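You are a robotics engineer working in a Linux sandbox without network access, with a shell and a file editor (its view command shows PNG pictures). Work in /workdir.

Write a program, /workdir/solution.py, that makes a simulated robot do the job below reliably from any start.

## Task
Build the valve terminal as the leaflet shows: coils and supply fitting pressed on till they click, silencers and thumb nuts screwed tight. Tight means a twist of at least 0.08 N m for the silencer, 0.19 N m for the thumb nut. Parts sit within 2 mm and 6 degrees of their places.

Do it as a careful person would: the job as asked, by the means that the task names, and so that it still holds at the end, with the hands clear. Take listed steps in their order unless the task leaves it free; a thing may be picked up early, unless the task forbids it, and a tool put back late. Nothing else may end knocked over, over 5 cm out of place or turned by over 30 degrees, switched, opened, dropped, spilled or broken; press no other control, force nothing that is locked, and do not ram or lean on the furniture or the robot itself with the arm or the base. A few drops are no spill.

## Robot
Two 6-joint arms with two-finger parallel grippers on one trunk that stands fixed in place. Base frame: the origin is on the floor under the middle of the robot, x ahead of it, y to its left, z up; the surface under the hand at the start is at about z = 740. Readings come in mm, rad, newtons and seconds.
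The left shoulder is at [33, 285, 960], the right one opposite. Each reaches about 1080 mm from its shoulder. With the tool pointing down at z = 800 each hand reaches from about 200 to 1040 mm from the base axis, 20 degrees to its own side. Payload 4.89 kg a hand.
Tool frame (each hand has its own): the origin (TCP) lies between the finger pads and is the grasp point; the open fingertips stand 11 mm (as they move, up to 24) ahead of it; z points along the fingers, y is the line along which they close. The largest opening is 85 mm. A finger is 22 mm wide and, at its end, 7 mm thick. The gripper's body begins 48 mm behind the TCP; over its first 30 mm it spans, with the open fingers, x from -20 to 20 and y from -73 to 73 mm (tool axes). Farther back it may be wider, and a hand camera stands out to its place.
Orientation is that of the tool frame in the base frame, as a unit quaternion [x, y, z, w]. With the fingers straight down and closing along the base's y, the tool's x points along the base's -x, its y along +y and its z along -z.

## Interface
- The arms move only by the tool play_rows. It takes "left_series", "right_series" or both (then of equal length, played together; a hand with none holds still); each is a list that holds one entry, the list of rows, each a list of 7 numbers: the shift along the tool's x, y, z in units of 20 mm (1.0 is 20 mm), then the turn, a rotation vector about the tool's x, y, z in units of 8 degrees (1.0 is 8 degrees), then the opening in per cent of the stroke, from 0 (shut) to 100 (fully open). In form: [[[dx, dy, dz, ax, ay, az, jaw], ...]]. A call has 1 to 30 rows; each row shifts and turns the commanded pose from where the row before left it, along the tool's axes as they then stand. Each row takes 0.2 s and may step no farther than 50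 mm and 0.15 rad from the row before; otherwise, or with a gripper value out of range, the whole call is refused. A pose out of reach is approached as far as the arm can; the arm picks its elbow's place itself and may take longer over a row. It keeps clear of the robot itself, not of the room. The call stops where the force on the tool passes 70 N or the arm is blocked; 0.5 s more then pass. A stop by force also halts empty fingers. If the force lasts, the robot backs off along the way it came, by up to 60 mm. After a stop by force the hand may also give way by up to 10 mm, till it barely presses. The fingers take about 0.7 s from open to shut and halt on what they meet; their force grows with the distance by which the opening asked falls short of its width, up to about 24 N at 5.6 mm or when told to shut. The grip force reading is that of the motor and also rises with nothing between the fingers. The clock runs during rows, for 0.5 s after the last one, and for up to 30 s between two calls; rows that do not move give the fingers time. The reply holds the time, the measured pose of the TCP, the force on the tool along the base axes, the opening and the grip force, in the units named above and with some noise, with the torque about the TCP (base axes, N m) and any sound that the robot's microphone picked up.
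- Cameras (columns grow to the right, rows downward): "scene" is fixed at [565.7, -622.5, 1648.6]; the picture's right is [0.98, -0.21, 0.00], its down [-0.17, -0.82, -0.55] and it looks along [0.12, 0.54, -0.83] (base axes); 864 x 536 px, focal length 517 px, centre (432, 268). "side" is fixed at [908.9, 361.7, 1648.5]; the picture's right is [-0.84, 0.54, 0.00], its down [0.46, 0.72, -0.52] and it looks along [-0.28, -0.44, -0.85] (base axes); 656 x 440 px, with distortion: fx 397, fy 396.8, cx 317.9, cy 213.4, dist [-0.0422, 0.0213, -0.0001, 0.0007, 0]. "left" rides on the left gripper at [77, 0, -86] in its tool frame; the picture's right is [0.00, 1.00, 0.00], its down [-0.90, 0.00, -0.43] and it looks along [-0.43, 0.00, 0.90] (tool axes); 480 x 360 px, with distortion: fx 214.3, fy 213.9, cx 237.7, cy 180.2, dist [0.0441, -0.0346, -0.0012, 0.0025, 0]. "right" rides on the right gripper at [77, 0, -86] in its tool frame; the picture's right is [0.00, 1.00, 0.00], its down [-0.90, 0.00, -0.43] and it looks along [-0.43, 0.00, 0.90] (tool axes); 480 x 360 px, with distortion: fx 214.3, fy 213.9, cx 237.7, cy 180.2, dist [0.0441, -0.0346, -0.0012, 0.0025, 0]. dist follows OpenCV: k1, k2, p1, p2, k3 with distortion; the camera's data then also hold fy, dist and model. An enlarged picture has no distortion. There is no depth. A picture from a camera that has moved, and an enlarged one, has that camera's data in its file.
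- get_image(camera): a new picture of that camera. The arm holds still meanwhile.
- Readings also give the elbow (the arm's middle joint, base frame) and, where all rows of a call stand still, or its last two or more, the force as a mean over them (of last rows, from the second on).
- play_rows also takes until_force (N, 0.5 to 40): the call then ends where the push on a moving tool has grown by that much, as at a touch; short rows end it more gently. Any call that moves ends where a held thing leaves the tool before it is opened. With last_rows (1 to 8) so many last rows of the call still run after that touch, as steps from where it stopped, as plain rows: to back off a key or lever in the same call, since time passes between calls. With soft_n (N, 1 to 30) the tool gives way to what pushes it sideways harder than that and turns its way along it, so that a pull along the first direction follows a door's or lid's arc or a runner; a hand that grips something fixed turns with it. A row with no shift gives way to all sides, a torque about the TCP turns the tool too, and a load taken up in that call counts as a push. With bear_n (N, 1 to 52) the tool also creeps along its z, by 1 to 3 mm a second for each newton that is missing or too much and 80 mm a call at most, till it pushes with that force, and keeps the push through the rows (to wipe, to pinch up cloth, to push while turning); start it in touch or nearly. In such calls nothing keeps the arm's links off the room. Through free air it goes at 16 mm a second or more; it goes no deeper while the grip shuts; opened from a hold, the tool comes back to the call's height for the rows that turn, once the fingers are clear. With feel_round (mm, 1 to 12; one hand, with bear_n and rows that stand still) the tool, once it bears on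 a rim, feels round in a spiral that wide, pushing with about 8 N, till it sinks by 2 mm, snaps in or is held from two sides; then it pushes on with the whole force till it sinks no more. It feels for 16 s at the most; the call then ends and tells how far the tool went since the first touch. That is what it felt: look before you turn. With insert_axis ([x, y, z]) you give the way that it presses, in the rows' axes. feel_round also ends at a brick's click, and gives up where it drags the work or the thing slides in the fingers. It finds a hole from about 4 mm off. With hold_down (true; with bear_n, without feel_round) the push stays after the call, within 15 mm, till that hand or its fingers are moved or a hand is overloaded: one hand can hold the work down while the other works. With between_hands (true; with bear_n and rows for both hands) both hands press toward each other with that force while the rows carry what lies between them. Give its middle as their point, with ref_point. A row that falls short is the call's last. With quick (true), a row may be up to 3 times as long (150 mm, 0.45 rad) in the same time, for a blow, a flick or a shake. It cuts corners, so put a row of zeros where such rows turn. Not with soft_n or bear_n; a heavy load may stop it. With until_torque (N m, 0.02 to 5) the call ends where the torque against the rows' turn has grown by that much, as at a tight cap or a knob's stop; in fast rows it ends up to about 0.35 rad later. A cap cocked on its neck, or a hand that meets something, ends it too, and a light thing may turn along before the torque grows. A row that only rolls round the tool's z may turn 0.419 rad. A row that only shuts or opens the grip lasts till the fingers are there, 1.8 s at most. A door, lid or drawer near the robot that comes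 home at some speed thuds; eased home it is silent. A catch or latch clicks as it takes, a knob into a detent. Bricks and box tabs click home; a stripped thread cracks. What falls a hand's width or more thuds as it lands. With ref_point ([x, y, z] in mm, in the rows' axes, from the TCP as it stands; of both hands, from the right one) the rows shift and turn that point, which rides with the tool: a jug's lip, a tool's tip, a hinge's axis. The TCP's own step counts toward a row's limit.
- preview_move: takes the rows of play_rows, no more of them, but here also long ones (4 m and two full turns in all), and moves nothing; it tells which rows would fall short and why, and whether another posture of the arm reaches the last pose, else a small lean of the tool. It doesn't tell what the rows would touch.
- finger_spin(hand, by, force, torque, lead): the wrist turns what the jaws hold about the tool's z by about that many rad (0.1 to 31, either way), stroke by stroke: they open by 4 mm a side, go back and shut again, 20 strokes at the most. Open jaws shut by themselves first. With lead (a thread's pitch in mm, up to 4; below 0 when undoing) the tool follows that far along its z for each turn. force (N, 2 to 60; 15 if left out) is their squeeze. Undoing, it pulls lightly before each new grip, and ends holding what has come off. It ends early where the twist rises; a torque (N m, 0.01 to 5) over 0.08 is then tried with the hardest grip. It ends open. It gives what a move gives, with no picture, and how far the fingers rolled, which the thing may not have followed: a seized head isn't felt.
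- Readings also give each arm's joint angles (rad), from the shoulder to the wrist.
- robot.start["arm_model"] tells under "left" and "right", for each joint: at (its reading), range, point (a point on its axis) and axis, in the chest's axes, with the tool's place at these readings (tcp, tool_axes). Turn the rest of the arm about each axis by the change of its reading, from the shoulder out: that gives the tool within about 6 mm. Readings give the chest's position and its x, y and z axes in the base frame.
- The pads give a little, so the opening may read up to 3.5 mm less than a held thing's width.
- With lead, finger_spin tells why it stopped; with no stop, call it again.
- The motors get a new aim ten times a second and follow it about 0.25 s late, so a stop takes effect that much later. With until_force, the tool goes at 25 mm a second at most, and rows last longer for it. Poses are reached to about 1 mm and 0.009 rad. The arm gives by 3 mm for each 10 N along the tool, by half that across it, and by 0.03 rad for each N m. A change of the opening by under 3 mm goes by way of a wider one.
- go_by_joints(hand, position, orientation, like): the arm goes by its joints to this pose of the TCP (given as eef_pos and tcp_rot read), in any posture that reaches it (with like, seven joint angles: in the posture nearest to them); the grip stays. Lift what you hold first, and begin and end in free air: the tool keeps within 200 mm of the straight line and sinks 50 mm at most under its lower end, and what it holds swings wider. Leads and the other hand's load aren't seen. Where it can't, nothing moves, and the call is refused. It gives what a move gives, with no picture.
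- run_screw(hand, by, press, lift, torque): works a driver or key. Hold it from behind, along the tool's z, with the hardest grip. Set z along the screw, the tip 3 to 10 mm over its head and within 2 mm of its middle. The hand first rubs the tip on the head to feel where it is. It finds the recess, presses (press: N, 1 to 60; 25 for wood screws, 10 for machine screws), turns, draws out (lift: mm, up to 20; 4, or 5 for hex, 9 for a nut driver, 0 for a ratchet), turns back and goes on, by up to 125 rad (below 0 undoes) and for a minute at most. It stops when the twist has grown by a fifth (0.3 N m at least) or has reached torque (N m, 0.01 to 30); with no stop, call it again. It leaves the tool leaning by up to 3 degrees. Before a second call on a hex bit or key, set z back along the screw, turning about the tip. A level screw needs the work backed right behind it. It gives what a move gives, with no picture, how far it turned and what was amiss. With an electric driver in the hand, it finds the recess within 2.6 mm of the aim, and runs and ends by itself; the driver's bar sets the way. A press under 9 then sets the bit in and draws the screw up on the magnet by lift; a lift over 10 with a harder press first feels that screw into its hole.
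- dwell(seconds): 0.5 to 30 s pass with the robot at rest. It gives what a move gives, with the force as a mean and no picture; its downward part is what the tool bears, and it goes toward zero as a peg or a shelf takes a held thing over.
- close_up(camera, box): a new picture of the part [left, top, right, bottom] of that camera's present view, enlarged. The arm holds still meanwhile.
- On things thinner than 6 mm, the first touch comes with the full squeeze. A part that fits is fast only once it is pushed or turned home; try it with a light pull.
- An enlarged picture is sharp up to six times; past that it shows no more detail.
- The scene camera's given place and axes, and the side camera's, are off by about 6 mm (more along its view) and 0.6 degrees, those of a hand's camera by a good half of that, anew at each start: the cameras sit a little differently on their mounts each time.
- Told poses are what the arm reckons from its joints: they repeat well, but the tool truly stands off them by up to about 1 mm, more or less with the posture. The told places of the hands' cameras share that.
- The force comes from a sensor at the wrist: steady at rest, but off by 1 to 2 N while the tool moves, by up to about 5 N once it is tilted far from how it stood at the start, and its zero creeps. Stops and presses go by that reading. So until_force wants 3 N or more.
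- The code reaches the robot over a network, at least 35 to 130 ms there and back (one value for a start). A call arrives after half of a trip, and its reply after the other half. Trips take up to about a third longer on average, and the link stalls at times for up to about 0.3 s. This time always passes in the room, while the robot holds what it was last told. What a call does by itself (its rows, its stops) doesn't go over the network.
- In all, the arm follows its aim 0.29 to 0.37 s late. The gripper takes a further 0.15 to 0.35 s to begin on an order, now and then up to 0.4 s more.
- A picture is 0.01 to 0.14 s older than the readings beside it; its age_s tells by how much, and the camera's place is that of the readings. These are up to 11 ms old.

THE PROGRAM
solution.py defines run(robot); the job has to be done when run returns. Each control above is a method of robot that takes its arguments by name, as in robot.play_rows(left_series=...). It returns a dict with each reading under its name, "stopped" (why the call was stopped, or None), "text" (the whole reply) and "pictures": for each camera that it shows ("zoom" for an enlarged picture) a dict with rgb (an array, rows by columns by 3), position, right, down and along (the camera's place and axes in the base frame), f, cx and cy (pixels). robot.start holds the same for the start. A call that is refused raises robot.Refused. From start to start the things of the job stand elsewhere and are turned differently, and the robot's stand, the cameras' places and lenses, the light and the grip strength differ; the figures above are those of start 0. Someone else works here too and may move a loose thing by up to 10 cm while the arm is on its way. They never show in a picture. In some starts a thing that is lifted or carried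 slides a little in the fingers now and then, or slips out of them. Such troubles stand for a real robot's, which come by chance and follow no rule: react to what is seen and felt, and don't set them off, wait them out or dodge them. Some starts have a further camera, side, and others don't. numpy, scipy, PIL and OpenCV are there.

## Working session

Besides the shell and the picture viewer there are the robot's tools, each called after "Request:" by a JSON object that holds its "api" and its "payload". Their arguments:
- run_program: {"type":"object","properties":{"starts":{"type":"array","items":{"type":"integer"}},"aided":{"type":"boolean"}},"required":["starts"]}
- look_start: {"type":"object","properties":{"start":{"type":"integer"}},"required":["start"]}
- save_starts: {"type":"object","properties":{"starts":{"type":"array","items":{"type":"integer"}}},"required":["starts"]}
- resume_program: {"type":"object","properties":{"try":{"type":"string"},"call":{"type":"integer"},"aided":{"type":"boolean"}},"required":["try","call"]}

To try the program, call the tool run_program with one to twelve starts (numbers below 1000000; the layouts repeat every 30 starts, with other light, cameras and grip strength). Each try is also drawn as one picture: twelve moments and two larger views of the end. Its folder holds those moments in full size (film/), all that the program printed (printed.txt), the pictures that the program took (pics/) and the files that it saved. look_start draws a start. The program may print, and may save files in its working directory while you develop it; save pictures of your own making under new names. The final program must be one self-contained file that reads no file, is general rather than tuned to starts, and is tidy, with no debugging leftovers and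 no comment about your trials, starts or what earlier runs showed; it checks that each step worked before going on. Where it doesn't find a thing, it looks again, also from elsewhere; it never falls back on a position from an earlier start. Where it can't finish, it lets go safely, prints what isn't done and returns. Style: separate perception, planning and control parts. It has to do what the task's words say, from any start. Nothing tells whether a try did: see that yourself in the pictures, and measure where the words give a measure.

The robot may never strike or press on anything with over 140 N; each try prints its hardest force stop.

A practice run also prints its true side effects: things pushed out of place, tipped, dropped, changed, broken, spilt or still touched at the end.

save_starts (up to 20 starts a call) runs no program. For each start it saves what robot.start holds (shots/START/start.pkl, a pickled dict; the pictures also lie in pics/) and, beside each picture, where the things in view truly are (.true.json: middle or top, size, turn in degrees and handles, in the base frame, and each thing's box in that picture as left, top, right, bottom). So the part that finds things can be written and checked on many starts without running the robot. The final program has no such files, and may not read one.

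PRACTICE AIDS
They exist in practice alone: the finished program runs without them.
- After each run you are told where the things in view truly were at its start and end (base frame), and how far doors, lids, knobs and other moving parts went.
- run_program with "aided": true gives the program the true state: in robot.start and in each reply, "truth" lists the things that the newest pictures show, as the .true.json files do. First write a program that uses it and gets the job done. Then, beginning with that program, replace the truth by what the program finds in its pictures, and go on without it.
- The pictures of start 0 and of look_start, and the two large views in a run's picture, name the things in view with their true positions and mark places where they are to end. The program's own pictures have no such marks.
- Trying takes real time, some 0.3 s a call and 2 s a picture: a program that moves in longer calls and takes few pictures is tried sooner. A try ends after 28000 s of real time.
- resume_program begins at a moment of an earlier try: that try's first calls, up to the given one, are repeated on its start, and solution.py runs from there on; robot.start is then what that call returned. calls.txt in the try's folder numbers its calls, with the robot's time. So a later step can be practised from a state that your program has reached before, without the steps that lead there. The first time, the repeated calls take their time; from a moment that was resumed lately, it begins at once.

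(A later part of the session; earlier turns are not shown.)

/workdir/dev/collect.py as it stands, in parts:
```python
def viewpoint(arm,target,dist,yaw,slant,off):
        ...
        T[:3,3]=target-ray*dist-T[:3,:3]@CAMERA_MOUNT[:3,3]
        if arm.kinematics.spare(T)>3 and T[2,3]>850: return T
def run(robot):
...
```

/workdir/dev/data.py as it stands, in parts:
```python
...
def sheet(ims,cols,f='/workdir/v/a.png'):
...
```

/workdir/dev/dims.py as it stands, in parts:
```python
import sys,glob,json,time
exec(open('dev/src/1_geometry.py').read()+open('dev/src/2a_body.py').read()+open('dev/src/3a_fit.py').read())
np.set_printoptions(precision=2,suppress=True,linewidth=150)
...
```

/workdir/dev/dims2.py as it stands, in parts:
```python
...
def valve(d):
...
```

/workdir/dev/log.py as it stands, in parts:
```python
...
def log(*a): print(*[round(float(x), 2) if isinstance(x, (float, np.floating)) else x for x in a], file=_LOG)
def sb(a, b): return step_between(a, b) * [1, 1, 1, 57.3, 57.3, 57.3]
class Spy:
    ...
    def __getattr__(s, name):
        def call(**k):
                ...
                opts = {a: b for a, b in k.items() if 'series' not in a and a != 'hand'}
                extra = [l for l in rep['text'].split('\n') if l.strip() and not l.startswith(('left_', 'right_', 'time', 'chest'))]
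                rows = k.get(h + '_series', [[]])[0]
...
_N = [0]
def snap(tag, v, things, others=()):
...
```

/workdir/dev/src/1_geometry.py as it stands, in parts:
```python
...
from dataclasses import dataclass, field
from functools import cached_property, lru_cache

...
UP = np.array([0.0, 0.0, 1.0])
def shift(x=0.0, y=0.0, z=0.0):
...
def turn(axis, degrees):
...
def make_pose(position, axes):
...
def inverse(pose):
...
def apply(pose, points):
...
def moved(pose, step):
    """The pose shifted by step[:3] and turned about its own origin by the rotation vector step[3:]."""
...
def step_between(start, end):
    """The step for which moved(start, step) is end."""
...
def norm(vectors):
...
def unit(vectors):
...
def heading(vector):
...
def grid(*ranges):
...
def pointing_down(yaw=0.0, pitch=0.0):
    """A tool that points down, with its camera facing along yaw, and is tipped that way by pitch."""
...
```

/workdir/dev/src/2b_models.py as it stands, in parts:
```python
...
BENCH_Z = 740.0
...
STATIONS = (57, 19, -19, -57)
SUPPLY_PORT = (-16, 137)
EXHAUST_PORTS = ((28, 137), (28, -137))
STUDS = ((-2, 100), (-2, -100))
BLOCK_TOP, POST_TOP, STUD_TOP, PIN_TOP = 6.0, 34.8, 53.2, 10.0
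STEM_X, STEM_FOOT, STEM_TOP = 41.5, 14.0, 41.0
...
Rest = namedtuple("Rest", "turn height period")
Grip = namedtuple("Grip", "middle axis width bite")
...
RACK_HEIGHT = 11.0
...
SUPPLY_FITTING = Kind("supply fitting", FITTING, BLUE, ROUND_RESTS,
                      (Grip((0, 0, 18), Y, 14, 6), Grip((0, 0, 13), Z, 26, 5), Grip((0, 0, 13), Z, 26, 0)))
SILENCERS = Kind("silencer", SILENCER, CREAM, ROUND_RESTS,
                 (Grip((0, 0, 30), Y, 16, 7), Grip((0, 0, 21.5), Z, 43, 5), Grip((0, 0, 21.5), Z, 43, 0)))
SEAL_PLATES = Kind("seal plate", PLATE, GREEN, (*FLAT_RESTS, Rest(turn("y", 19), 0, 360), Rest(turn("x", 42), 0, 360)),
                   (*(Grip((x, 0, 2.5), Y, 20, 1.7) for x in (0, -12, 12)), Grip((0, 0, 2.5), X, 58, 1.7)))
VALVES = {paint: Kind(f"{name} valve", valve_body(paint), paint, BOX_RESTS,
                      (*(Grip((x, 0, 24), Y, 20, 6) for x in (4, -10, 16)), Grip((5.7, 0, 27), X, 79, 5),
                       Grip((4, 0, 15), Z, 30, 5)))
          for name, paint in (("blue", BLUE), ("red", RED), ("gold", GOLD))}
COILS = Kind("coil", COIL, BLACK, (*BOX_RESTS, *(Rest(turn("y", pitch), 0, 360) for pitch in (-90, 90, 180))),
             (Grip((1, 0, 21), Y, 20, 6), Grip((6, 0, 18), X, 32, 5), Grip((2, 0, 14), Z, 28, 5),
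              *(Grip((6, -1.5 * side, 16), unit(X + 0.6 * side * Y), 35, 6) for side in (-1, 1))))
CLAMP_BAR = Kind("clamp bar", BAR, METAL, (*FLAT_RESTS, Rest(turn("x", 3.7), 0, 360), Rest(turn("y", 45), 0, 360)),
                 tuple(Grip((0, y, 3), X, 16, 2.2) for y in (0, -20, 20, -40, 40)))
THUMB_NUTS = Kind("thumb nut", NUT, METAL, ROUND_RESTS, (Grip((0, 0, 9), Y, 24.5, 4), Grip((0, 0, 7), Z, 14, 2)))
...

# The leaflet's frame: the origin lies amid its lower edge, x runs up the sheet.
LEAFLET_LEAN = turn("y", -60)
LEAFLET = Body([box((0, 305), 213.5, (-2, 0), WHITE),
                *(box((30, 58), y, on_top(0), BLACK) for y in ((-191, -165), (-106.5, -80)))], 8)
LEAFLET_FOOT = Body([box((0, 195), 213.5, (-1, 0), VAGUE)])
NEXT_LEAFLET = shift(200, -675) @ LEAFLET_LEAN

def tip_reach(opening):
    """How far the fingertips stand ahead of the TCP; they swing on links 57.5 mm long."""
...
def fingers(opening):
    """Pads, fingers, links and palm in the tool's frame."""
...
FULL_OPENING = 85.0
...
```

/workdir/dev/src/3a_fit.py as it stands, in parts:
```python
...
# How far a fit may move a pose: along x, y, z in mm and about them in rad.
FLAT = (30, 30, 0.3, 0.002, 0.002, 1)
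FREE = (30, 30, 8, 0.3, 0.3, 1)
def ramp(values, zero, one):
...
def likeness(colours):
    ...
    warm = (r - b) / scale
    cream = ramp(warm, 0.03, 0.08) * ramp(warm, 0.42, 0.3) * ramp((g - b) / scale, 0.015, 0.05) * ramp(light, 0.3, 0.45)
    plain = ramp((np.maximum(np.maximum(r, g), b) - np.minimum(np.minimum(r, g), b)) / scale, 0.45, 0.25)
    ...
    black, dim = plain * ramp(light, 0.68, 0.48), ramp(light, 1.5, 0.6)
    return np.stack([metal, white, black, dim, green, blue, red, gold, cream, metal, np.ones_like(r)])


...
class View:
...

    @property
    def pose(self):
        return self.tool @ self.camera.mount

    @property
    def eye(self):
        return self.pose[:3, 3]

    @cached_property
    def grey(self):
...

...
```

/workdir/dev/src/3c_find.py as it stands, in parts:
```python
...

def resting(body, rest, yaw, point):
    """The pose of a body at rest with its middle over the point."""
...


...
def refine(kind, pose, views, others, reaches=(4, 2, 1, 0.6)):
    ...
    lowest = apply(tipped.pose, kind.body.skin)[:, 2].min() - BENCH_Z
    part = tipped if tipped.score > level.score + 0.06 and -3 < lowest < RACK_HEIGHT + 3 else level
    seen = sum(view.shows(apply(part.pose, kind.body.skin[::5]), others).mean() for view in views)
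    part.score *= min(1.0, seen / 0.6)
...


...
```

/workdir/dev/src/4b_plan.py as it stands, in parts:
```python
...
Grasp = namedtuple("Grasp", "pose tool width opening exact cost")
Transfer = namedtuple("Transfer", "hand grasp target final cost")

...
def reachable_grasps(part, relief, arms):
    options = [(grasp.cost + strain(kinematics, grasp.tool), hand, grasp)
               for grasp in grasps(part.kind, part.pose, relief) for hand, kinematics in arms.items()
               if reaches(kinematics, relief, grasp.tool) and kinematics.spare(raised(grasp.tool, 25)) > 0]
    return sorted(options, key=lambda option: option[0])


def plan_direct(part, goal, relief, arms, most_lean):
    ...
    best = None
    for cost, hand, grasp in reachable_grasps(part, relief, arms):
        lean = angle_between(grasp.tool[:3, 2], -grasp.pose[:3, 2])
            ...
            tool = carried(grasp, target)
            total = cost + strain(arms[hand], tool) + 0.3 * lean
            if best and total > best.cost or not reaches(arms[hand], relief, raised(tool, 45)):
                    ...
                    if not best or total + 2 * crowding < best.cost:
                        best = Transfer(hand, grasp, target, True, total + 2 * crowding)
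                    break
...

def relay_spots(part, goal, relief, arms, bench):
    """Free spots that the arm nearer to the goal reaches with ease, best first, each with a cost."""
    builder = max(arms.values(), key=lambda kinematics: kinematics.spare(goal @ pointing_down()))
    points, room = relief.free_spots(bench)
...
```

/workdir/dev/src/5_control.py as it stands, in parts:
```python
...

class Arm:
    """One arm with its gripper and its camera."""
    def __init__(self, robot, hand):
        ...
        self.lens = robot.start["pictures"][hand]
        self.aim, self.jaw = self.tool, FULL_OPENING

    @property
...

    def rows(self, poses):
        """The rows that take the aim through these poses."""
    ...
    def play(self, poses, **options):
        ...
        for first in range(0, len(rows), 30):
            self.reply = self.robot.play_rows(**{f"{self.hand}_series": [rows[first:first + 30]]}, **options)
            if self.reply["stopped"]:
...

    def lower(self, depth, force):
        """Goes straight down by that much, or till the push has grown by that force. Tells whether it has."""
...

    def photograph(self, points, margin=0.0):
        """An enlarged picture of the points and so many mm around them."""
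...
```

View /workdir/v/a.jpg

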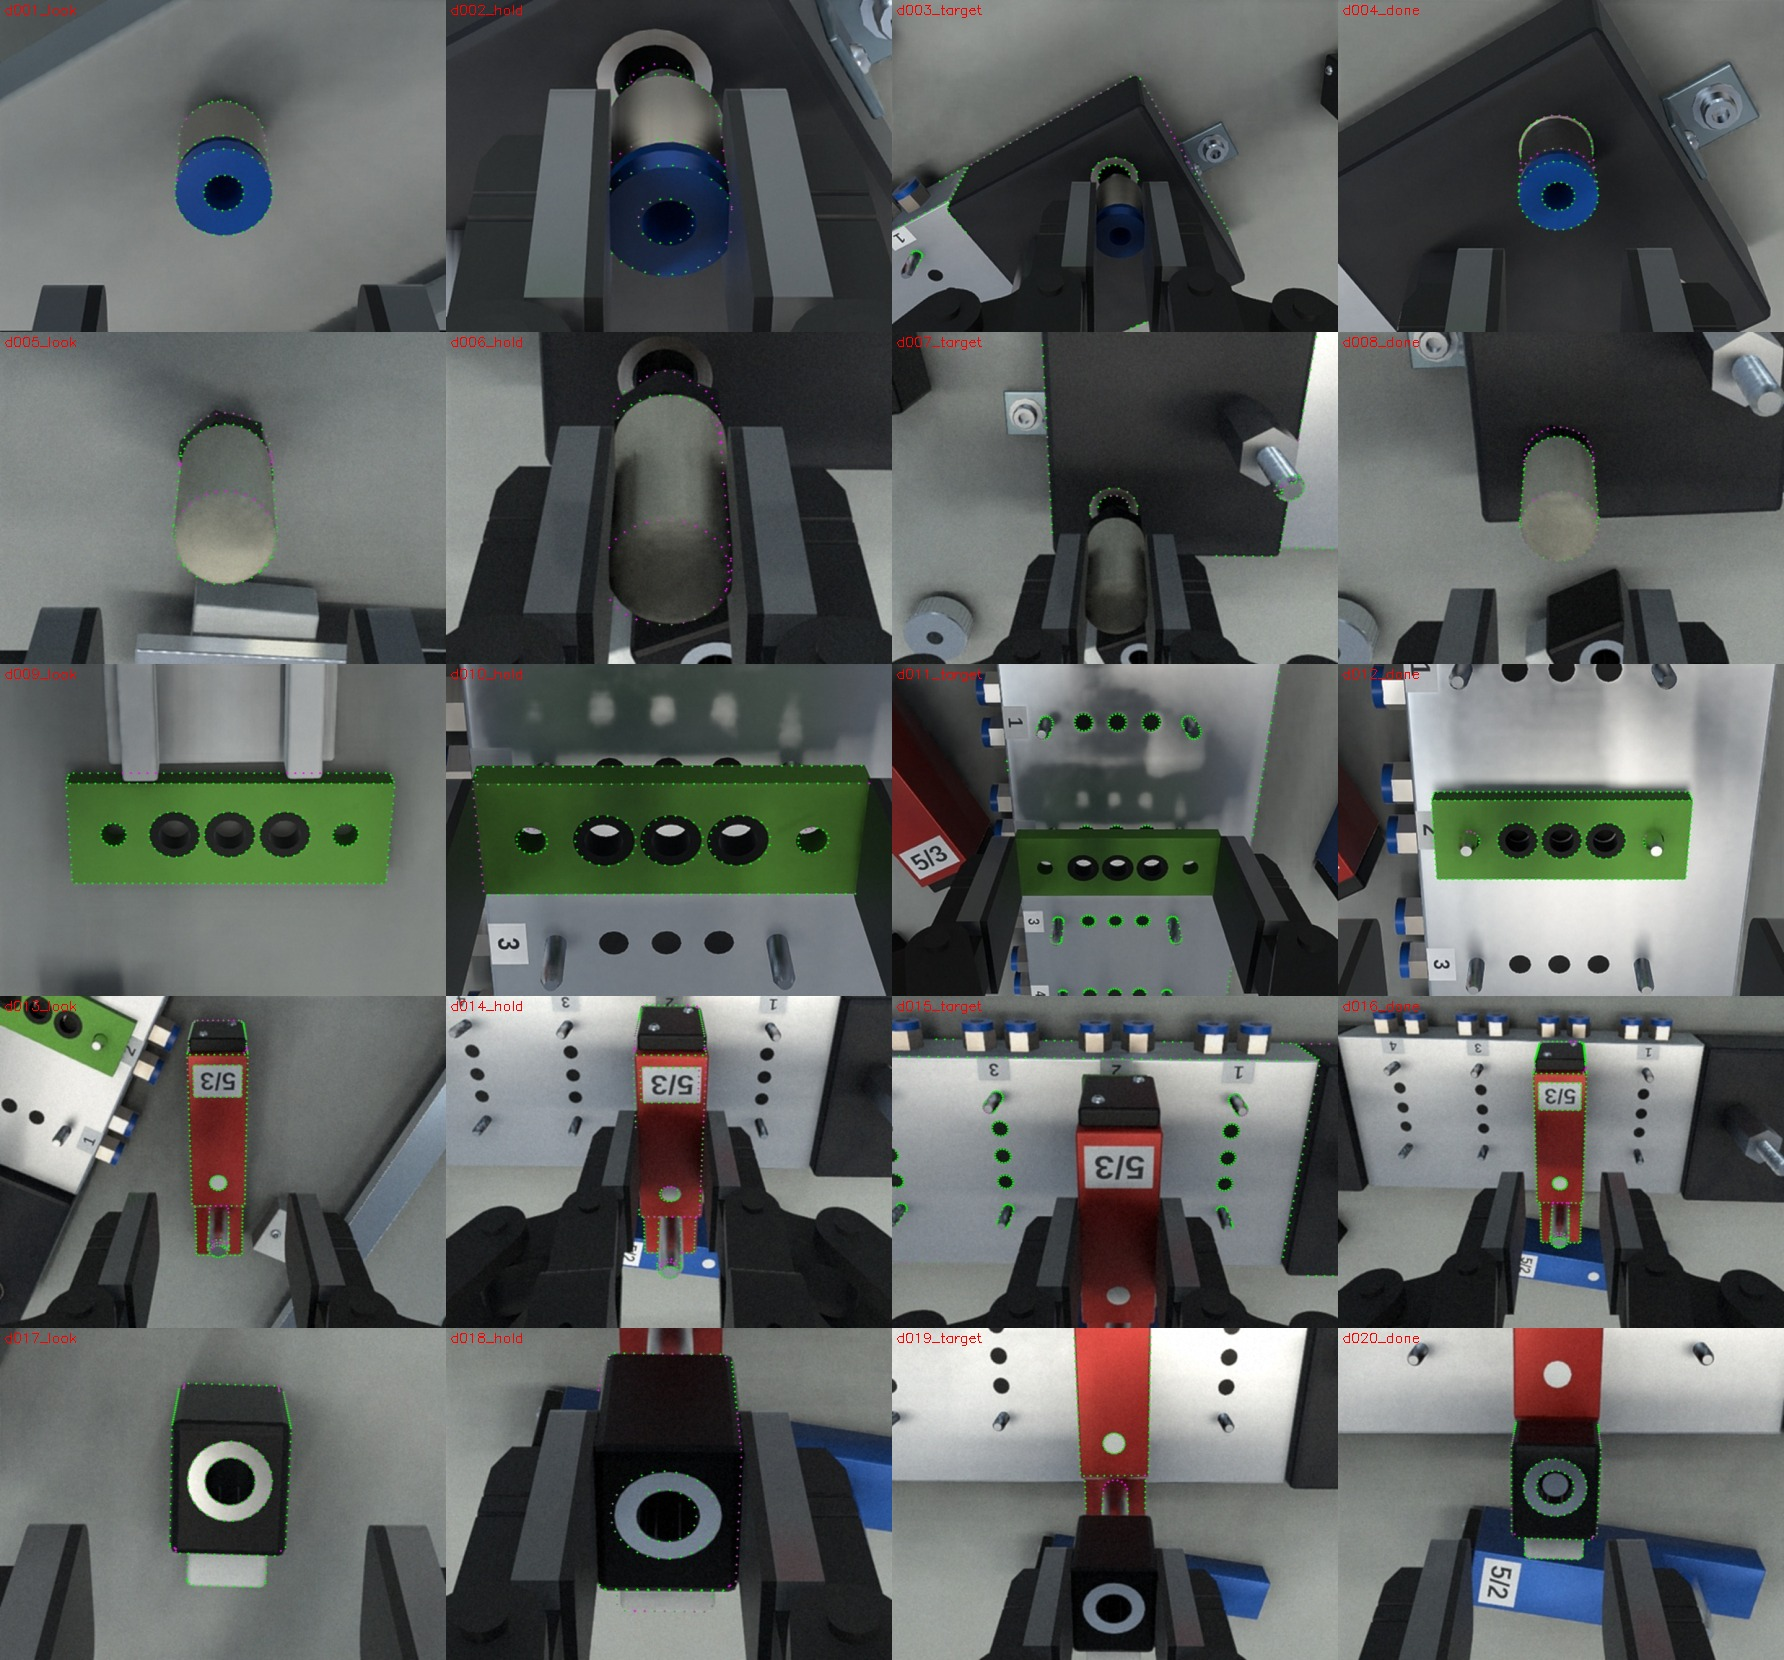

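```bash
cd /workdir/dev; python - <<'E'
s=open('src/3a_fit.py').read()
s=s.replace("FLAT = (30, 30, 0.3, 0.002, 0.002, 1)","FLAT = (30, 30, 0.05, 0.0005, 0.0005, 1)")
s=s.replace("gold, cream, metal, np.ones_like(r)]","gold, cream, plain * ramp(light, 0.1, 0.25), np.ones_like(r)]")
s=s.replace("cream = ramp(warm, 0.03, 0.08) * ramp(warm, 0.42, 0.3) * ramp((g - b) / scale, 0.015, 0.05) * ramp(light, 0.3, 0.45)","cream = ramp(warm, 0.02, 0.06) * ramp(warm, 0.42, 0.3) * ramp((g - b) / scale, 0.015, 0.045) * ramp(light, 0.15, 0.3)")
open('src/3a_fit.py','w').write(s)

s=open('src/2b_models.py').read()
s=s.replace("(*(Grip((x, 0, 2.5), Y, 20, 1.7) for x in (0, -12, 12)), Grip((0, 0, 2.5), X, 58, 1.7)))","(Grip((0, 0, 2.5), X, 58, 1.7), *(Grip((x, 0, 2.5), Y, 20, 1.7) for x in (0, -12, 12))))")
s=s.replace('''NEXT_LEAFLET =''','''LEAFLET_VALVES = (((138, 149), (135, 140), (132, 131), (129, 122)),
                  ((47.5, -115.3), (47.5, -128.7), (47.5, -142), (47.5, -155.5)))
NEXT_LEAFLET =''').replace("x runs up the sheet.\n","x runs up the sheet. Two of its panels show\n# the valves of stations 1 to 4 in full colour.\n")
open('src/2b_models.py','w').write(s)

s=open('src/3c_find.py').read()
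s=s.replace('''def resting(''','''def read_valve_order(views, leaflet):
    """The valves' paints from station 1 on, from a view of each of the two panels; None if they aren't clear."""
    likes = 0
    for view, places in zip(views, LEAFLET_VALVES):
        points = np.c_[places, np.zeros(4)][:, None] + grid(range(-3, 4), range(-2, 3), [0])
        colours = cv2.remap(view.colours, np.float32(view.project(apply(leaflet, points))), None, cv2.INTER_LINEAR)
        likes = likes + likeness(colours).mean(2)
    ranked = sorted((likes[order, range(4)].sum(), order) for order in set(itertools.permutations((BLUE, BLUE, RED, GOLD))))
    return ranked[-1][1] if ranked[-1][0] > ranked[-2][0] + 0.4 else None


def resting(''')
s=s.replace('''    part = tipped if tipped.score > level.score + 0.06 and -3 < lowest < RACK_HEIGHT + 3 else level
''','''    gain = tipped.score - level.score
    part = tipped if gain > (-0.02 if kind.body.radius > 28 else 0.08) and lowest > -3 else level
''')
s+='''def measure_hold(body, hold, view):
    """The pose of a held part in the tool's frame. Its depth is left as it was unless it has plainly slid."""
    views = [view.from_the_hand()]
    steady, steady_score = fit(body, hold, views, (3, 1, 0.1, 0.02, 0.02, 0.03), (3, 1.5, 0.8, 0.5))
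    if norm(steady[:3, 3] - hold[:3, 3]) < 1.2 and steady_score > SURE:
        return steady, steady_score
    guesses = [shift(x, 0, z) @ turn("y", pitch) @ hold for x, z in ((0, 0), (5, 0), (-5, 0), (0, 5))
               for pitch in (0, -12, 12)]
    slid, slid_score = max((fit(body, guess, views, (8, 1, 4, 0.03, 0.3, 0.05), (5, 3, 1.5, 0.8, 0.5))
                            for guess in guesses), key=lambda result: result[1])
    return (slid, slid_score) if slid_score > steady_score + 0.04 else (steady, steady_score)


'''
open('src/3c_find.py','w').write(s)

s=open('src/4b_plan.py').read()
s=s.replace('"hand grasp target final cost"','"arm grasp target final cost"')
s=s.replace('''    options = [(grasp.cost + strain(kinematics, grasp.tool), hand, grasp)
               for grasp in grasps(part.kind, part.pose, relief) for hand, kinematics in arms.items()
               if reaches(kinematics, relief, grasp.tool) and kinematics.spare(raised(grasp.tool, 25)) > 0]
    return''','''    """(cost, arm, grasp), best first; a grasp near to where the hand is now comes a little cheaper."""
    options = []
    for grasp, arm in itertools.product(grasps(part.kind, part.pose, relief), arms):
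        if reaches(arm.kinematics, relief, grasp.tool) and arm.kinematics.spare(raised(grasp.tool, 25)) > 0:
            way = norm(grasp.tool[:2, 3] - arm.aim[:2, 3]) / 150 + norm(grasp.tool[:3, 0] - arm.aim[:3, 0]) * 2
            options.append((grasp.cost + strain(arm.kinematics, grasp.tool) + way, arm, grasp))
    return''')
s=s.replace("cost, hand, grasp","cost, arm, grasp").replace("arms[hand]","arm.kinematics").replace("Transfer(hand,","Transfer(arm,")
s=s.replace("max(arms.values(), key=lambda kinematics: kinematics.spare(goal @ pointing_down()))","min((arm.kinematics for arm in arms), key=lambda kinematics: norm(kinematics.base - goal[:3, 3]))")
open('src/4b_plan.py','w').write(s)

s=open('src/5_control.py').read()
s=s.replace('''        self.aim, self.jaw = self.tool, FULL_OPENING
''','''        self.aim, self.jaw, self.sounds = self.tool, FULL_OPENING, ""
        self.side = np.sign(self.kinematics.base[1])
        self.home = shift(450, 520 * self.side, 1050) @ pointing_down()
''')
a=s.index('    @property\n    def force(self)'); b=s.index('    @property\n    def opening')
s=s[:a]+s[b:]
s=s.replace('''    def rows(self, poses):''','''    @property
    def holding(self):
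        return self.jaw == 0 and self.opening > 2.5

    def note(self, reply):
        self.reply = reply
        self.sounds += "".join(line for line in reply["text"].splitlines() if line.startswith("heard"))

    def rows(self, poses):''')
s=s.replace('''self.reply = self.robot.play_rows(**{f"{self.hand}_series": [rows[first:first + 30]]}, **options)''','''self.note(self.robot.play_rows(**{f"{self.hand}_series": [rows[first:first + 30]]}, **options))''')
a=s.index('    def lower(self'); b=s.index('    def photograph')
s=s[:a]+'''    def lift(self, height):
        steps = [step for step in (4, 12, 25, 45, 70, 100) if step < height - 5] + [height]
        self.follow([self.kinematics.pulled_in(raised(self.aim, step)) for step in steps])

    def lower(self, depth, force, stride=1.5):
        """Goes straight down by that much, or till the push has grown by that force. Tells whether it has."""
        steps = np.linspace(0, depth, int(abs(depth) / stride) + 2)[1:]
        return bool(self.play([raised(self.aim, -step) for step in steps], until_force=force))

    def set_jaw(self, opening):
        self.jaw = float(np.clip(opening, 0, FULL_OPENING))
        self.play([self.aim])

    def spin(self, angle, torque, pitch):
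        """Screws in what is between the fingers. Tells whether the twist rose to that torque."""
        self.note(self.robot.finger_spin(hand=self.hand, by=angle, force=20, torque=torque, lead=pitch))
        self.aim, self.jaw = self.tool, self.opening
        return "rose to the torque" in (self.reply["stopped"] or "")

'''+s[b:]
open('src/5_control.py','w').write(s)
E
cat > src/6_job.py <<'E'
# ======================================================================
# JOB
# ======================================================================

# place: the part's pose in the manifold's frame. entry: how far above that it meets its pins, stem or port.
# play: how far above it the part may stop when it has gone on. lean: how far the tool may lean, in degrees.
Seat = namedtuple("Seat", "kind place entry play lean snaps torque", defaults=(False, 0.0))

THREAD_PITCH = 1.0
SILENCER_TORQUE, NUT_TORQUE = 0.13, 0.28
ATTEMPTS = 10


def leaflet_steps(valve_order):
    """The seats of each step."""
    return [[Seat(SUPPLY_FITTING, shift(*SUPPLY_PORT, -0.5), 7, 3.5, 21, snaps=True),
             *(Seat(SILENCERS, shift(*port, -0.5), 7, 4.5, 2, torque=SILENCER_TORQUE) for port in EXHAUST_PORTS)],
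            [Seat(SEAL_PLATES, shift(0, y, 0), PIN_TOP, 2.5, 31) for y in STATIONS],
            [Seat(VALVES[paint], shift(0, y, 5), PIN_TOP - 5, 2.2, 31) for paint, y in zip(valve_order, STATIONS)],
            [Seat(COILS, shift(STEM_X, y, 5 + STEM_FOOT), STEM_TOP - STEM_FOOT, 6, 21, snaps=True) for y in STATIONS],
            [Seat(CLAMP_BAR, shift(STUDS[0][0], 0, 35), STUD_TOP - 35, 3, 11)],
            [Seat(THUMB_NUTS, shift(*stud, 41), STUD_TOP - 41, 10, 2, torque=NUT_TORQUE) for stud in STUDS]]


class Cell:
    """Both arms at the bench: moves one at a time and keeps the world up to date by looking."""

    def __init__(self, robot):
        self.arms = [Arm(robot, "right"), Arm(robot, "left")]
        self.world = None

    def travel(self, arm, pose, opening=None, held=None):
        """Takes the arm to the pose, with the part that it holds, once the other arm is out of the way."""
        for other in self.arms:
            if other is not arm and pose is not arm.home:
                self.park(other)
        load = apply(inverse(arm.tool) @ held.pose, held.kind.body.skin) if held else np.empty((0, 3))
        arm.jaw = arm.jaw if opening is None else opening
        poses = route(arm.kinematics, self.world.relief(held), arm.aim, pose, max(arm.jaw, arm.opening), load)
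        if poses is None:
            raise Trouble(f"there is no free way for the {arm.hand} hand")
        arm.follow(poses)

    def park(self, arm):
        if norm(arm.aim[:3, 3] - arm.home[:3, 3]) > 20:
            if self.world:
                self.travel(arm, arm.home)
            else:
                arm.go(arm.home)

    def visit(self, arm, target, distance, yaw=0, slant=14, aside=14):
        """Brings the arm's camera to where it sees the target. Tells whether there is such a place."""
        pose = viewpoint(arm.kinematics, self.world.relief(), target, distance, yaw, slant, aside)
        if pose is not None:
            self.travel(arm, pose, FULL_OPENING)
        return pose is not None

    def find_workplace(self):
        """Finds the manifold and the leaflet from high above."""
        arm = self.arms[0]
        self.park(self.arms[1])
        for x, y in ((720, 0), (820, -100), (620, -100), (720, 100), (720, -250), (520, 0)):
            arm.go(shift(x, y, 1060) @ pointing_down(0, 4))
            bench = grid(np.arange(x - 140, x + 200, 10), np.arange(y - 280, y + 281, 10), [BENCH_Z])
            view = arm.photograph(bench)
            arm.camera.balance(view, bench)
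            manifold = find_manifold(view)
            for aside in (0, -80, 80) if manifold is not None else ():
                arm.go(arm.kinematics.pulled_in(bench_under(manifold) @ shift(20, aside, 320) @ pointing_down(0, 28)))
                view = arm.photograph(apply(manifold, grid((120, 380), (-400, 400), (-24, 100))))
                leaflet = find_leaflet(view, bench_under(manifold))
                if leaflet is not None:
                    self.world = World(manifold, leaflet)
                    manifold = self.calibrate(arm)
                    self.world = World(manifold, fit(LEAFLET, leaflet, [view], reaches=(8, 5, 3))[0])
                    return
        raise Trouble("the manifold and its leaflet weren't found")

    def calibrate(self, arm):
        """Learns how the arm's camera sits and sees. Returns the manifold's pose."""
        manifold, views = self.world.manifold, []
        for more_yaw in (0, 35):
            for yaw, slant, aside, y in ((0, 30, 5, 0), (-75, 20, 10, 60), (75, 20, 10, -60), (-150, 10, 15, 0)):
                if self.visit(arm, apply(manifold, (0, y * arm.side, 0)), 250, (yaw + more_yaw) * arm.side, slant, aside):
                    span = (y * arm.side - 100, y * arm.side + 100) if y else (-157, 157)
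                    if not views:
                        bench = apply(self.world.bench, grid(range(-200, 140, 10), range(-280, 281, 10), [0]))
                        arm.camera.balance(arm.photograph(bench), bench)
                    views.append(arm.photograph(apply(manifold, grid((-35, 45), span, [0])), 8))
            self.visit(arm, apply(self.world.bench, (125 - 2 * more_yaw, 330 * arm.side, 0)), 340)
            pad_view = arm.photograph(apply(arm.tool, grid((-11, 11), (-50, 50), (0, 12))), 10)
            pose, score = calibrate(arm.camera, views, manifold, pad_view)
            if score > SURE:
                return pose
            arm.camera.mount = CAMERA_MOUNT
        raise Trouble(f"the {arm.hand} camera's pictures don't match the manifold")

    def read_leaflet(self):
        arm, leaflet = self.arms[0], self.world.leaflet
        for distance, yaw in ((380, 0), (300, 20), (300, -20)):
            if self.visit(arm, apply(leaflet, (90, 0, 0)), distance, yaw, 45, 10):
                order = read_valve_order([arm.photograph(apply(leaflet, np.c_[places, np.zeros(4)]), 30)
                                          for places in LEAFLET_VALVES], leaflet)
                if order:
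                    return order
        raise Trouble("the leaflet couldn't be read")

    def sweep(self, arm, offset=0):
        """Views of the arm's half of the workstation."""
        bench, views = self.world.bench, []
        for x, y in ((125, 330), (125, 110), (-115, 110), (-115, 330)):
            x, y = x + offset, (y + offset) * arm.side
            if self.visit(arm, apply(bench, (x, y, 0)), 340):
                views += [arm.photograph(apply(bench, grid((x - 130, x + 130), (at - 165, at + 165), [0])))
                          for at in (y - 125, y + 125)]
        return views

    def survey(self):
        """Finds everything. Returns the steps that the leaflet shows."""
        self.find_workplace()
        views = self.sweep(self.arms[0])
        steps = leaflet_steps(self.read_leaflet())
        self.calibrate(self.arms[1])
        views += self.sweep(self.arms[1])
        kinds = [seat.kind for step in steps for seat in step]
        self.world.parts = find_parts(views, kinds, self.world.fixed, self.world.bench)
        return steps

    def search(self, kind, near=None):
        """Finds a part of that kind that isn't known: first round the point near, then all over the bench."""
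        def looks():
            if near is not None:
                arm = min(self.arms, key=lambda a: norm(a.kinematics.base - near) + 0.3 * norm(a.aim[:3, 3] - near))
                yield [arm.photograph(near[None], 130) for yaw in (-50, 50) if self.visit(arm, near, 270, yaw)]
            for offset in (0, 45, -45):
                for arm in sorted(self.arms, key=lambda a: norm(a.aim[:3, 3] - a.home[:3, 3]), reverse=True):
                    yield self.sweep(arm, offset)

        for views in looks():
            found = find_parts(views, [kind], self.world.things(), self.world.bench)
            if found:
                self.world.parts += found
                return
        raise Lost(f"a {kind.name} is nowhere to be seen")

    def look_at(self, arm, part):
        """Measures the part anew from where the arm is. Tells whether it is still there."""
        view = arm.photograph(apply(part.pose, part.kind.body.corners), 12)
        others = self.world.things(part)
        seen = refine(part.kind, part.pose, [view], others, (6, 4, 2, 1, 0.6))
        if seen.score < 0.8:
            again = recognise(view, view.project(part.middle), [view], [part.kind], others)
            seen = again if again and again.score > seen.score + 0.05 else seen
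        part.pose, part.score = seen.pose, seen.score
        return seen.score > LIKELY

    def locate(self, arm, base, point):
        """How the manifold or a part lies off its known pose for this arm, as it stands, near that point."""
        view = arm.photograph(point[None], 55)
        others = [thing for thing in self.world.things() if thing.pose is not base.pose]
        pose, score = fit(*base, [view], (3, 3, 0.3, 0.002, 0.002, 0.02), (3, 1.5, 0.8, 0.5), others)
        return pose @ inverse(base.pose) if score > LIKELY else np.eye(4)


class Job:
    """Builds the terminal seat by seat."""

    def __init__(self, robot):
        self.robot, self.cell = robot, Cell(robot)
        self.steps, self.built = [], []
        self.held = self.hold = None

    @property
    def world(self):
        return self.cell.world

    def loose(self):
        return [part for part in self.world.parts if part not in self.built]

    def goal(self, seat):
        return self.world.manifold @ seat.place

    def direct(self, part, seat):
        return plan_direct(part, self.goal(seat), self.world.relief(part), self.cell.arms, seat.lean)

    def relay(self, part, seat):
        """A transfer to a free spot that stays free and from which the part can be built in."""
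        arms, relief, goal = self.cell.arms, self.world.relief(part), self.goal(seat)
        spots = relay_spots(part, goal, self.finished(relief), arms, self.world.bench)
        later = self.finished(relief, before=seat)
        return plan_relay(part, spots, relief, arms,
                          lambda pose: plan_direct(Part(part.kind, pose), goal, later, arms, seat.lean))

    def finished(self, relief, before=None):
        """The relief with the terminal built up to that seat."""
        seats = itertools.takewhile(lambda seat: seat is not before, itertools.chain(*self.steps))
        return Relief(self.world.bench, [Placed(seat.kind.body, self.goal(seat)) for seat in seats], relief)

    def choose(self, seat):
        """The part to move next for this seat, and a function that plans its transfer."""
        if not any(part.kind is seat.kind for part in self.loose()):
            self.cell.search(seat.kind)
        parts = sorted((part for part in self.loose() if part.kind is seat.kind),
                       key=lambda part: norm(part.middle - self.goal(seat)[:3, 3]))
        costs = {part: transfer.cost for part in parts if (transfer := self.direct(part, seat))}
        for part in sorted(costs, key=costs.get) or (part for part in parts if self.relay(part, seat)):
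            return part, lambda: self.direct(part, seat) or self.relay(part, seat)
        for part in sorted(self.loose(), key=lambda other: norm(other.middle - parts[0].middle))[1:4]:
            if self.relay(part, self.seat_for(part)):
                return part, lambda: self.relay(part, self.seat_for(part))
        self.forget(parts[0])
        raise Trouble(f"no hand can get at the {seat.kind.name}")

    def seat_for(self, part):
        return [seat for step in self.steps for seat in step if seat.kind is part.kind][-1]

    def forget(self, part):
        """Looks for a part whose pose is no longer known."""
        self.world.parts.remove(part)
        self.cell.search(part.kind, np.array([*part.middle[:2], BENCH_Z]))

    def approach(self, part, plan):
        """Brings a hand over the part and plans its transfer from what the hand sees there."""
        transfer = plan()
        for _ in range(4):
            if not transfer:
                break
            arm = transfer.arm
            over = arm.kinematics.pulled_in(raised(transfer.grasp.tool, 55))
            self.cell.travel(arm, over, max(transfer.grasp.opening, 45))
            if not self.cell.look_at(arm, part):
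                self.forget(part)
                raise Trouble(f"the {part.kind.name} had been moved")
            earlier, transfer = transfer, plan()
            change = step_between(earlier.grasp.tool, transfer.grasp.tool) if transfer else None
            if transfer and transfer.arm is arm and norm(change[:3]) < 15 and norm(change[3:]) < 0.3:
                return transfer
        raise Trouble(f"there is no sure way to grasp the {part.kind.name}")

    def pick(self, part, transfer):
        arm, grasp = transfer.arm, transfer.grasp
        self.cell.travel(arm, raised(grasp.tool, 25), grasp.opening)
        arm.trim(raised(grasp.tool, 25))
        if arm.lower(arm.aim[2, 3] - grasp.tool[2, 3], 5, 2.5):
            if arm.tool[2, 3] - grasp.tool[2, 3] > 2.5:
                raise Trouble(f"the fingers met something beside the {part.kind.name}")
            arm.lift(1)
        self.held, self.hold = part, inverse(arm.tool) @ grasp.pose
        arm.set_jaw(0)
        if grasp.exact:
            self.hold = shift(0, -apply(inverse(arm.tool), grasp.tool[:3, 3])[1], 0) @ self.hold
        if not -4 < arm.opening - grasp.width < 3 and (grasp.exact or not arm.holding):
            self.let_go(arm, grasp.opening)
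            raise Trouble(f"the fingers missed the {part.kind.name}")
        arm.lift(30)
        self.check_hold(arm)

    def check_hold(self, arm):
        self.held.pose = arm.tool @ self.hold
        if not arm.holding:
            raise Trouble(f"the {self.held.kind.name} slipped out")

    def measure_hold(self, arm):
        self.check_hold(arm)
        body = self.held.kind.body
        hold, score = measure_hold(body, self.hold, arm.photograph(apply(self.held.pose, body.corners), 6))
        if score > 0.35:
            self.hold = hold
        self.check_hold(arm)

    def carry(self, arm, pose):
        """Takes the held part to that pose and sees how it then sits in the fingers."""
        self.cell.travel(arm, pose @ inverse(self.hold), held=self.held)
        self.measure_hold(arm)

    def let_go(self, arm, opening):
        self.held.pose, self.held = arm.tool @ self.hold, None
        arm.set_jaw(opening)
        arm.lift(50)

    def set_down(self, arm, target):
        """Puts the held part on the bench."""
        part = self.held
        self.carry(arm, raised(target, 15))
        tool = raised(target, 15) @ inverse(self.hold)
        if tilt(tool) > 115 and reaches(arm.kinematics, self.world.relief(part), raised(tool, -10)):
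            arm.go(tool)
        arm.lower(25, 4)
        self.let_go(arm, arm.opening + 8)

    def aim(self, arm, seat, target):
        """The pose of the tool that puts the held part in its seat, from what the hand sees just above it."""
        part, point = self.held, target[:3, 3]
        self.carry(arm, raised(target, seat.entry + 10))
        valves = [other for other in self.built if other.kind in VALVES.values()]
        base = (min(valves, key=lambda valve: norm(valve.middle - point)).placed if seat.kind is COILS
                else self.world.fixed[0])
        tool = self.cell.locate(arm, base, point) @ target @ inverse(self.hold)
        relief = self.world.relief(part)
        if not (relief.clears(raised(tool, 1.5), arm.opening, 1) and arm.kinematics.spare(raised(tool, seat.entry)) > 0):
            raise Trouble(f"the {part.kind.name} has slid too far in the fingers")
        return tool

    def feel_in(self, arm, seat, tool):
        """Lowers the part onto its seat; where it stands on the rim, lifts it and tries close by."""
        offsets = sorted(grid(np.arange(-3, 4) * 1.2, np.arange(-1, 2) * 1.2), key=lambda o: np.hypot(o[0], 1.6 * o[1]))
        for x, y in offsets[:15]:
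            across = unit(tool[:3, 1] * (1, 1, 0))
            start = shift(*(x * np.cross(across, UP) + y * across)) @ raised(tool, seat.entry + 3)
            arm.follow([raised(arm.aim, max(0, start[2, 3] - arm.aim[2, 3])), *arm.kinematics.line(arm.aim, start, 40)])
            arm.trim(start)
            for force in (4, 5, 7, 9):
                before = arm.tool[2, 3] - tool[2, 3]
                arm.lower(before + 5, force)
                self.check_hold(arm)
                height = arm.tool[2, 3] - tool[2, 3]
                if height < seat.play:
                    return
                if before - height < 0.5 and height > seat.entry - 2.5:
                    break
        raise Trouble(f"the {seat.kind.name} didn't go onto its seat")

    def press_home(self, arm):
        """Presses the part on till it clicks: in the grip, and if need be with the fingertips from above."""
        part = self.held
        for force in (8, 14):
            if not arm.clicked:
                arm.lower(10, force, 1.0)
        self.let_go(arm, arm.opening + 4)
        if not arm.clicked:
            top = apply(part.pose, (0, 0, part.kind.body.high[:, 2].max()))
            arm.set_jaw(0)
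            arm.go(make_pose(top + 8 * UP, arm.aim[:3, :3]) @ shift(0, 0, -tip_reach(0)))
            arm.lower(35, 35, 1.0)
            arm.lift(45)
            arm.set_jaw(45)
        if not arm.clicked:
            raise Trouble(f"the {part.kind.name} didn't click")

    def screw_tight(self, arm, seat, seated):
        """Turns the part till it is tight, and once more from a fresh grip to be sure of it."""
        tight = 0
        for _ in range(8):
            upright = shift(*seated[:2, 3], arm.tool[2, 3]) @ pointing_down(heading(-arm.tool[:3, 0]))
            error = step_between(arm.tool, upright)
            if arm.jaw > 0 or norm(error[:3]) > 1.5 or norm(error[3:]) > 0.04:
                arm.set_jaw(arm.opening + (6 if arm.jaw == 0 else 0))
                arm.go(upright)
                arm.trim(upright)
            tight = tight + 1 if arm.spin(31, seat.torque, THREAD_PITCH) else 0
            if tight == 2:
                break
        self.hold = inverse(arm.tool) @ seated
        self.let_go(arm, arm.opening + 3)
        if tight < 2:
            raise Trouble(f"the {seat.kind.name} didn't get tight")

    def confirm(self, arm, part, target):
        """Checks in a picture that the part sits in its place."""
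        target = self.cell.locate(arm, self.world.fixed[0], target[:3, 3]) @ target
        view = arm.photograph(apply(target, part.kind.body.corners), 12)
        pose, score = fit(part.kind.body, target, [view], others=self.world.things(part))
        error = step_between(target, pose)
        turned = part.kind.rests[0].period and norm(error[3:]) > np.radians(5)
        if score < LIKELY or norm(error[:3]) > 2 or turned:
            raise Trouble(f"the {part.kind.name} isn't in its place")

    def build_in(self, arm, seat, target):
        part = self.held
        tool = self.aim(arm, seat, target)
        arm.sounds = ""
        self.feel_in(arm, seat, tool)
        if seat.snaps:
            self.press_home(arm)
        elif seat.torque:
            self.screw_tight(arm, seat, tool @ self.hold)
        else:
            self.let_go(arm, arm.opening + 4)
        self.confirm(arm, part, target)
        part.pose = target
        self.built.append(part)

    def move(self, part, plan, seat):
        """Carries out one transfer. Tells whether it has filled the seat."""
        transfer = self.approach(part, plan)
        self.pick(part, transfer)
        if transfer.final:
            self.build_in(transfer.arm, seat, transfer.target)
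        else:
            self.set_down(transfer.arm, transfer.target)
        return transfer.final

    def recover(self):
        """Gets the working hand clear and empty, and finds a part that it has lost."""
        arm = max(self.cell.arms, key=lambda a: norm(a.aim[:3, 3] - a.home[:3, 3]))
        if arm.aim[2, 3] < BENCH_Z + 130:
            arm.lift(40)
        part = self.held
        if part and arm.holding:
            self.check_hold(arm)
            relief = self.world.relief(part)
            spots = relay_spots(part, arm.tool, self.finished(relief), [arm], self.world.bench)
            self.set_down(arm, plan_set_down(part, self.hold, arm, spots, relief))
        elif part:
            part.pose, self.held = arm.tool @ self.hold, None
            self.forget(part)

    def persist(self, attempt):
        """Repeats the attempt till it tells that it is done, recovering from each trouble."""
        troubled = False
        for _ in range(ATTEMPTS):
            try:
                if troubled:
                    self.recover()
                troubled = False
                if attempt():
                    return
            except (Trouble, self.robot.Refused) as trouble:
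                print(f"Trying again: {trouble}")
                troubled = True
        raise Lost("too many tries have failed")

    def make_room(self):
        """Moves those parts away from the manifold that valves and coils would hem in."""
        later = self.finished(self.world.ground, before=self.steps[-2][0])
        for part in self.loose():
            options = reachable_grasps(part, later, self.cell.arms)
            now = reachable_grasps(part, self.world.ground, self.cell.arms)
            if now and (not options or options[0][0] > now[0][0] + 15) and self.relay(part, self.seat_for(part)):
                return self.move(part, lambda: self.relay(part, self.seat_for(part)), None)
        return True

    def build(self):
        self.steps = self.cell.survey()
        for step in self.steps:
            if step[0].kind in VALVES.values():
                self.persist(self.make_room)
            for seat in step:
                self.persist(lambda: self.move(*self.choose(seat), seat))

    def finish(self):
        """Leaves both hands empty and clear, and says what isn't done."""
        for action in ([self.recover] if self.held else []) + [partial(self.cell.park, arm) for arm in self.cell.arms]:
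            try:
                action()
            except (Trouble, Lost, self.robot.Refused) as trouble:
                print(f"While clearing up: {trouble}")
        missing = [seat.kind.name for seat in itertools.chain(*self.steps)][len(self.built):]
        print("The valve terminal is built." if self.steps and not missing else
              f"Not done: {', '.join(missing) or 'everything'}.")


def run(robot):
    job = Job(robot)
    try:
        job.build()
    except (Trouble, Lost, robot.Refused) as trouble:
        print(f"Giving up: {trouble}")
    finally:
        job.finish()
E
python - <<'E'
s=open('src/1_geometry.py').read()
s=s.replace("cached_property, lru_cache","cached_property, lru_cache, partial"); open('src/1_geometry.py','w').write(s)
s=open('src/5_control.py').read()
s=s.replace('''class Arm:''','''class Lost(Exception):
    """The job can't be finished."""


class Arm:''').replace('''    def note(self''','''    @property
    def clicked(self):
        return "snap" in self.sounds or "click" in self.sounds

    def note(self''')
open('src/5_control.py','w').write(s)
s=open('src/4b_plan.py').read()
s+='''def plan_set_down(part, hold, arm, spots, relief):
    """Where to put a part that is held but can't be built in: upright if that can be done, else as it hangs."""
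    axes = make_pose((0, 0, 0), part.pose[:3, :3])
    righting = np.radians(tilt(axes)) * unit(np.cross(axes[:3, 2], UP))
    for way_up, (spot, _), yaw in itertools.product((moved(axes, [0, 0, 0, *righting]), axes), spots,
                                                    (0, 30, -30, 60, -60, 90, -90)):
        target = resting(part.kind.body, Rest(way_up, 0, 360), yaw, spot)
        tool = target @ inverse(hold)
        if (reaches(arm.kinematics, relief, tool, 20) and relief.clears(raised(tool, 2), arm.opening + 8, 5) and
                relief.headroom(apply(target, part.kind.body.skin), 10) > -0.5):
            return target
    return None


'''
open('src/4b_plan.py','w').write(s)
s=open('src/6_job.py').read()
s=s.replace('''            self.set_down(arm, plan_set_down(part, self.hold, arm, spots, relief))
''','''            target = plan_set_down(part, self.hold, arm, spots, relief)
            if target is None:
                arm.lower(arm.aim[2, 3] - BENCH_Z, 4, 2.5)
                self.let_go(arm, arm.opening + 4)
            else:
                self.set_down(arm, target)
''')
open('src/6_job.py','w').write(s)
s=open('log.py').read()
s=s.replace("'time', 'chest'))]","'time', 'chest', 'left joints', 'right joints'))]\n                extra = [l.replace('the force on the tool changed by as much as was asked', 'FORCE').replace(\"; the commanded pose now lies on the row's line, as far along as the tool got\", '').replace(' (left hand)', '').replace(' (right hand)', '') for l in extra]")
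open('log.py','w').write(s)
E
cat > hooks.py <<'E'

# ---- dev hooks ----
import builtins as _b
def print(*a, file=None):
    if file is None: _b.print('!!', *a, file=_LOG)
    else: _b.print(*a, file=file)
_last = {}
def _wrap(owner, name, after=None, before=None):
    real = owner[name] if isinstance(owner, dict) else getattr(owner, name)
    def f(*a, **k):
        c = before(*a, **k) if before else None
        r = real(*a, **k)
        if after: after(r, c, *a, **k)
        return r
    owner.__setitem__(name, f) if isinstance(owner, dict) else setattr(owner, name, f)
def _fit(r, c, body, pose, views, *a, **k): _last.update(fit=(body, pose, r, views))
_wrap(globals(), 'fit', _fit)
_wrap(Arm, 'photograph', lambda r, c, *a, **k: _last.update(view=r))
def _keep(tag, v, body, pose, others=()):
    snap(tag, v, [Placed(body, pose)], others)
    name = [k.name for k in _KINDS.values() if k.body is body]
    pickle.dump((dict(rgb=v.rgb, f=v.f, centre=v.centre, tool=v.tool, opening=v.opening), (v.camera.mount, v.camera.tint, v.camera.level), name, pose), open(f'd{_N[0]:03d}_{tag}.pkl', 'wb'))
_KINDS = {k.name: k for k in [SUPPLY_FITTING, SILENCERS, SEAL_PLATES, *VALVES.values(), COILS, CLAMP_BAR, THUMB_NUTS]}
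def _look(r, c, cell, arm, p): _keep('look', _last['view'], *p.placed, cell.world.things(p)); log(f'look d{_N[0]}', p.kind.name, p.middle, 'moved', sb(c, p.pose), 'tilt', tilt(p.pose), 'score', p.score)
_wrap(Cell, 'look_at', _look, lambda cell, arm, p: p.pose)
def _hold(r, c, body, hold, v): _keep('hold', v, body, v.tool @ r[0]); log(f'hold d{_N[0]}', sb(hold, r[0]), r[1])
_wrap(globals(), 'measure_hold', _hold)
def _loc(r, c, cell, arm, base, *a):
    b, p, res, vs = _last['fit']; _keep('base', vs[0], b, res[0], cell.world.things()); log(f'base d{_N[0]}', sb(p, res[0]), res[1])
_wrap(Cell, 'locate', _loc)
_confirm = Job.confirm
def _conf(job, arm, part, *a):
    try: return _confirm(job, arm, part, *a)
    finally:
        b, p, res, vs = _last['fit']; _keep('done', vs[0], b, res[0], job.world.things(part)); log(f'confirm d{_N[0]}', part.kind.name, sb(p, res[0]), res[1])
Job.confirm = _conf
_wrap(Job, 'pick', before=lambda job, p, t: log('pick', p.kind.name, t.arm.hand, 'final' if t.final else f'relay to {t.target[:3, 3]} tilt {tilt(t.target):.0f}', 'w', t.grasp.width, t.grasp.opening, 'lean', 180 - tilt(t.grasp.tool), 'cost', t.cost))
_wrap(Job, 'feel_in', lambda r, c, job, arm, seat, tool: log('in', seat.kind.name, sb(tool, arm.tool), 'calls', job.robot.n - c), lambda job, *a: job.robot.n)
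def _found(r, c, views, wanted, *a):
    log('found', len(r), 'of', len(wanted), f'{_time.process_time() - c:.0f}s', *[f'{p.kind.name}{p.middle.round()}t{tilt(p.pose):.0f}s{p.score:.2f}' for p in r if len(r) < 5 or p.score < .6])
    _N[0] += 1; pickle.dump([(dict(rgb=v.rgb, f=v.f, centre=v.centre, tool=v.tool, opening=v.opening), (v.camera.mount, v.camera.tint, v.camera.level)) for v in views], open(f'd{_N[0]:03d}_views.pkl', 'wb'))
_wrap(globals(), 'find_parts', _found, lambda *a: _time.process_time())
_wrap(Cell, 'calibrate', lambda r, c, cell, arm: log('calibrated', arm.hand, r[:3, 3], sb(CAMERA_MOUNT, arm.camera.mount), _last['fit'][2][1]))
_wrap(Cell, 'read_leaflet', lambda r, c, cell: (log('order', r), _last.update(order=r)))
def _dump(job, *a):
    W = job.world; log(f'== call {job.robot.n} built {len(job.built)} real {_time.time() - job.robot.t0:.0f}s cpu {_time.process_time():.0f}s')
    pickle.dump((W.manifold, W.leaflet, _last['order'], [(p.kind.name, p.pose) for p in job.built], [(p.kind.name, p.pose) for p in job.loose()], [(a.camera.mount, a.camera.tint, a.camera.level, a.jaw) for a in job.cell.arms]), open(f'state{job.robot.n}.pkl', 'wb'))
_wrap(Job, 'persist', before=_dump)
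_wrap(Job, 'finish', before=lambda job: job.world and 'order' in _last and _dump(job))
_run = run
RESUME = None
def run(robot):
    robot = Spy(robot)
    if not RESUME: return _run(robot)
    first = pickle.load(open(f"/workdir/shots/{int(RESUME.split('start')[1].split('/')[0]) % 30}/start.pkl", 'rb'))
    robot.start = {**first, **robot.start, 'pictures': first['pictures']}
    M, L, order, built, loose, cams = pickle.load(open('/workdir/runs/' + RESUME, 'rb')); _last['order'] = order
    job = Job(robot); job.cell.world = World(M, L); job.steps = leaflet_steps(order)
    job.built = [Part(_KINDS[n], p) for n, p in built]; job.world.parts = job.built + [Part(_KINDS[n], p) for n, p in loose]
    for a, c in zip(job.cell.arms, cams): a.camera.mount, a.camera.tint, a.camera.level, a.jaw = c
    try:
        for seat in list(itertools.chain(*job.steps))[len(built):STOP]:
            if seat is job.steps[2][0]: job.persist(job.make_room)
            job.persist(lambda: job.move(*job.choose(seat), seat))
    except Lost as e: print('Giving up', e)
    job.finish()
E
cat > mk.sh <<'E'
#!/bin/bash
# mk.sh [resume-state [stop]]
cd /workdir; cat dev/src/*.py dev/log.py dev/hooks.py > solution.py
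[ -n "$1" ] && printf "RESUME = '$1'\nSTOP = ${2:-18}\n" >> solution.py
cd /tmp; python -c "import runpy; runpy.run_path('/workdir/solution.py')"; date
E
chmod +x mk.sh; ./mk.sh; df -h /workdir | tail -1
(for i in $(seq 200); do sleep 30; echo $(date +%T) $(ps aux | grep -c 'robot_lin[k]') $(ps aux | grep 'robot_lin[k]' | awk '{s+=$6} END {print s/1000}'); done > /tmp/mon.txt 2>&1 &)
```

```text
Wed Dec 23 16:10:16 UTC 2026
/dev/vda        252G  2.0G   80G   3% /
```

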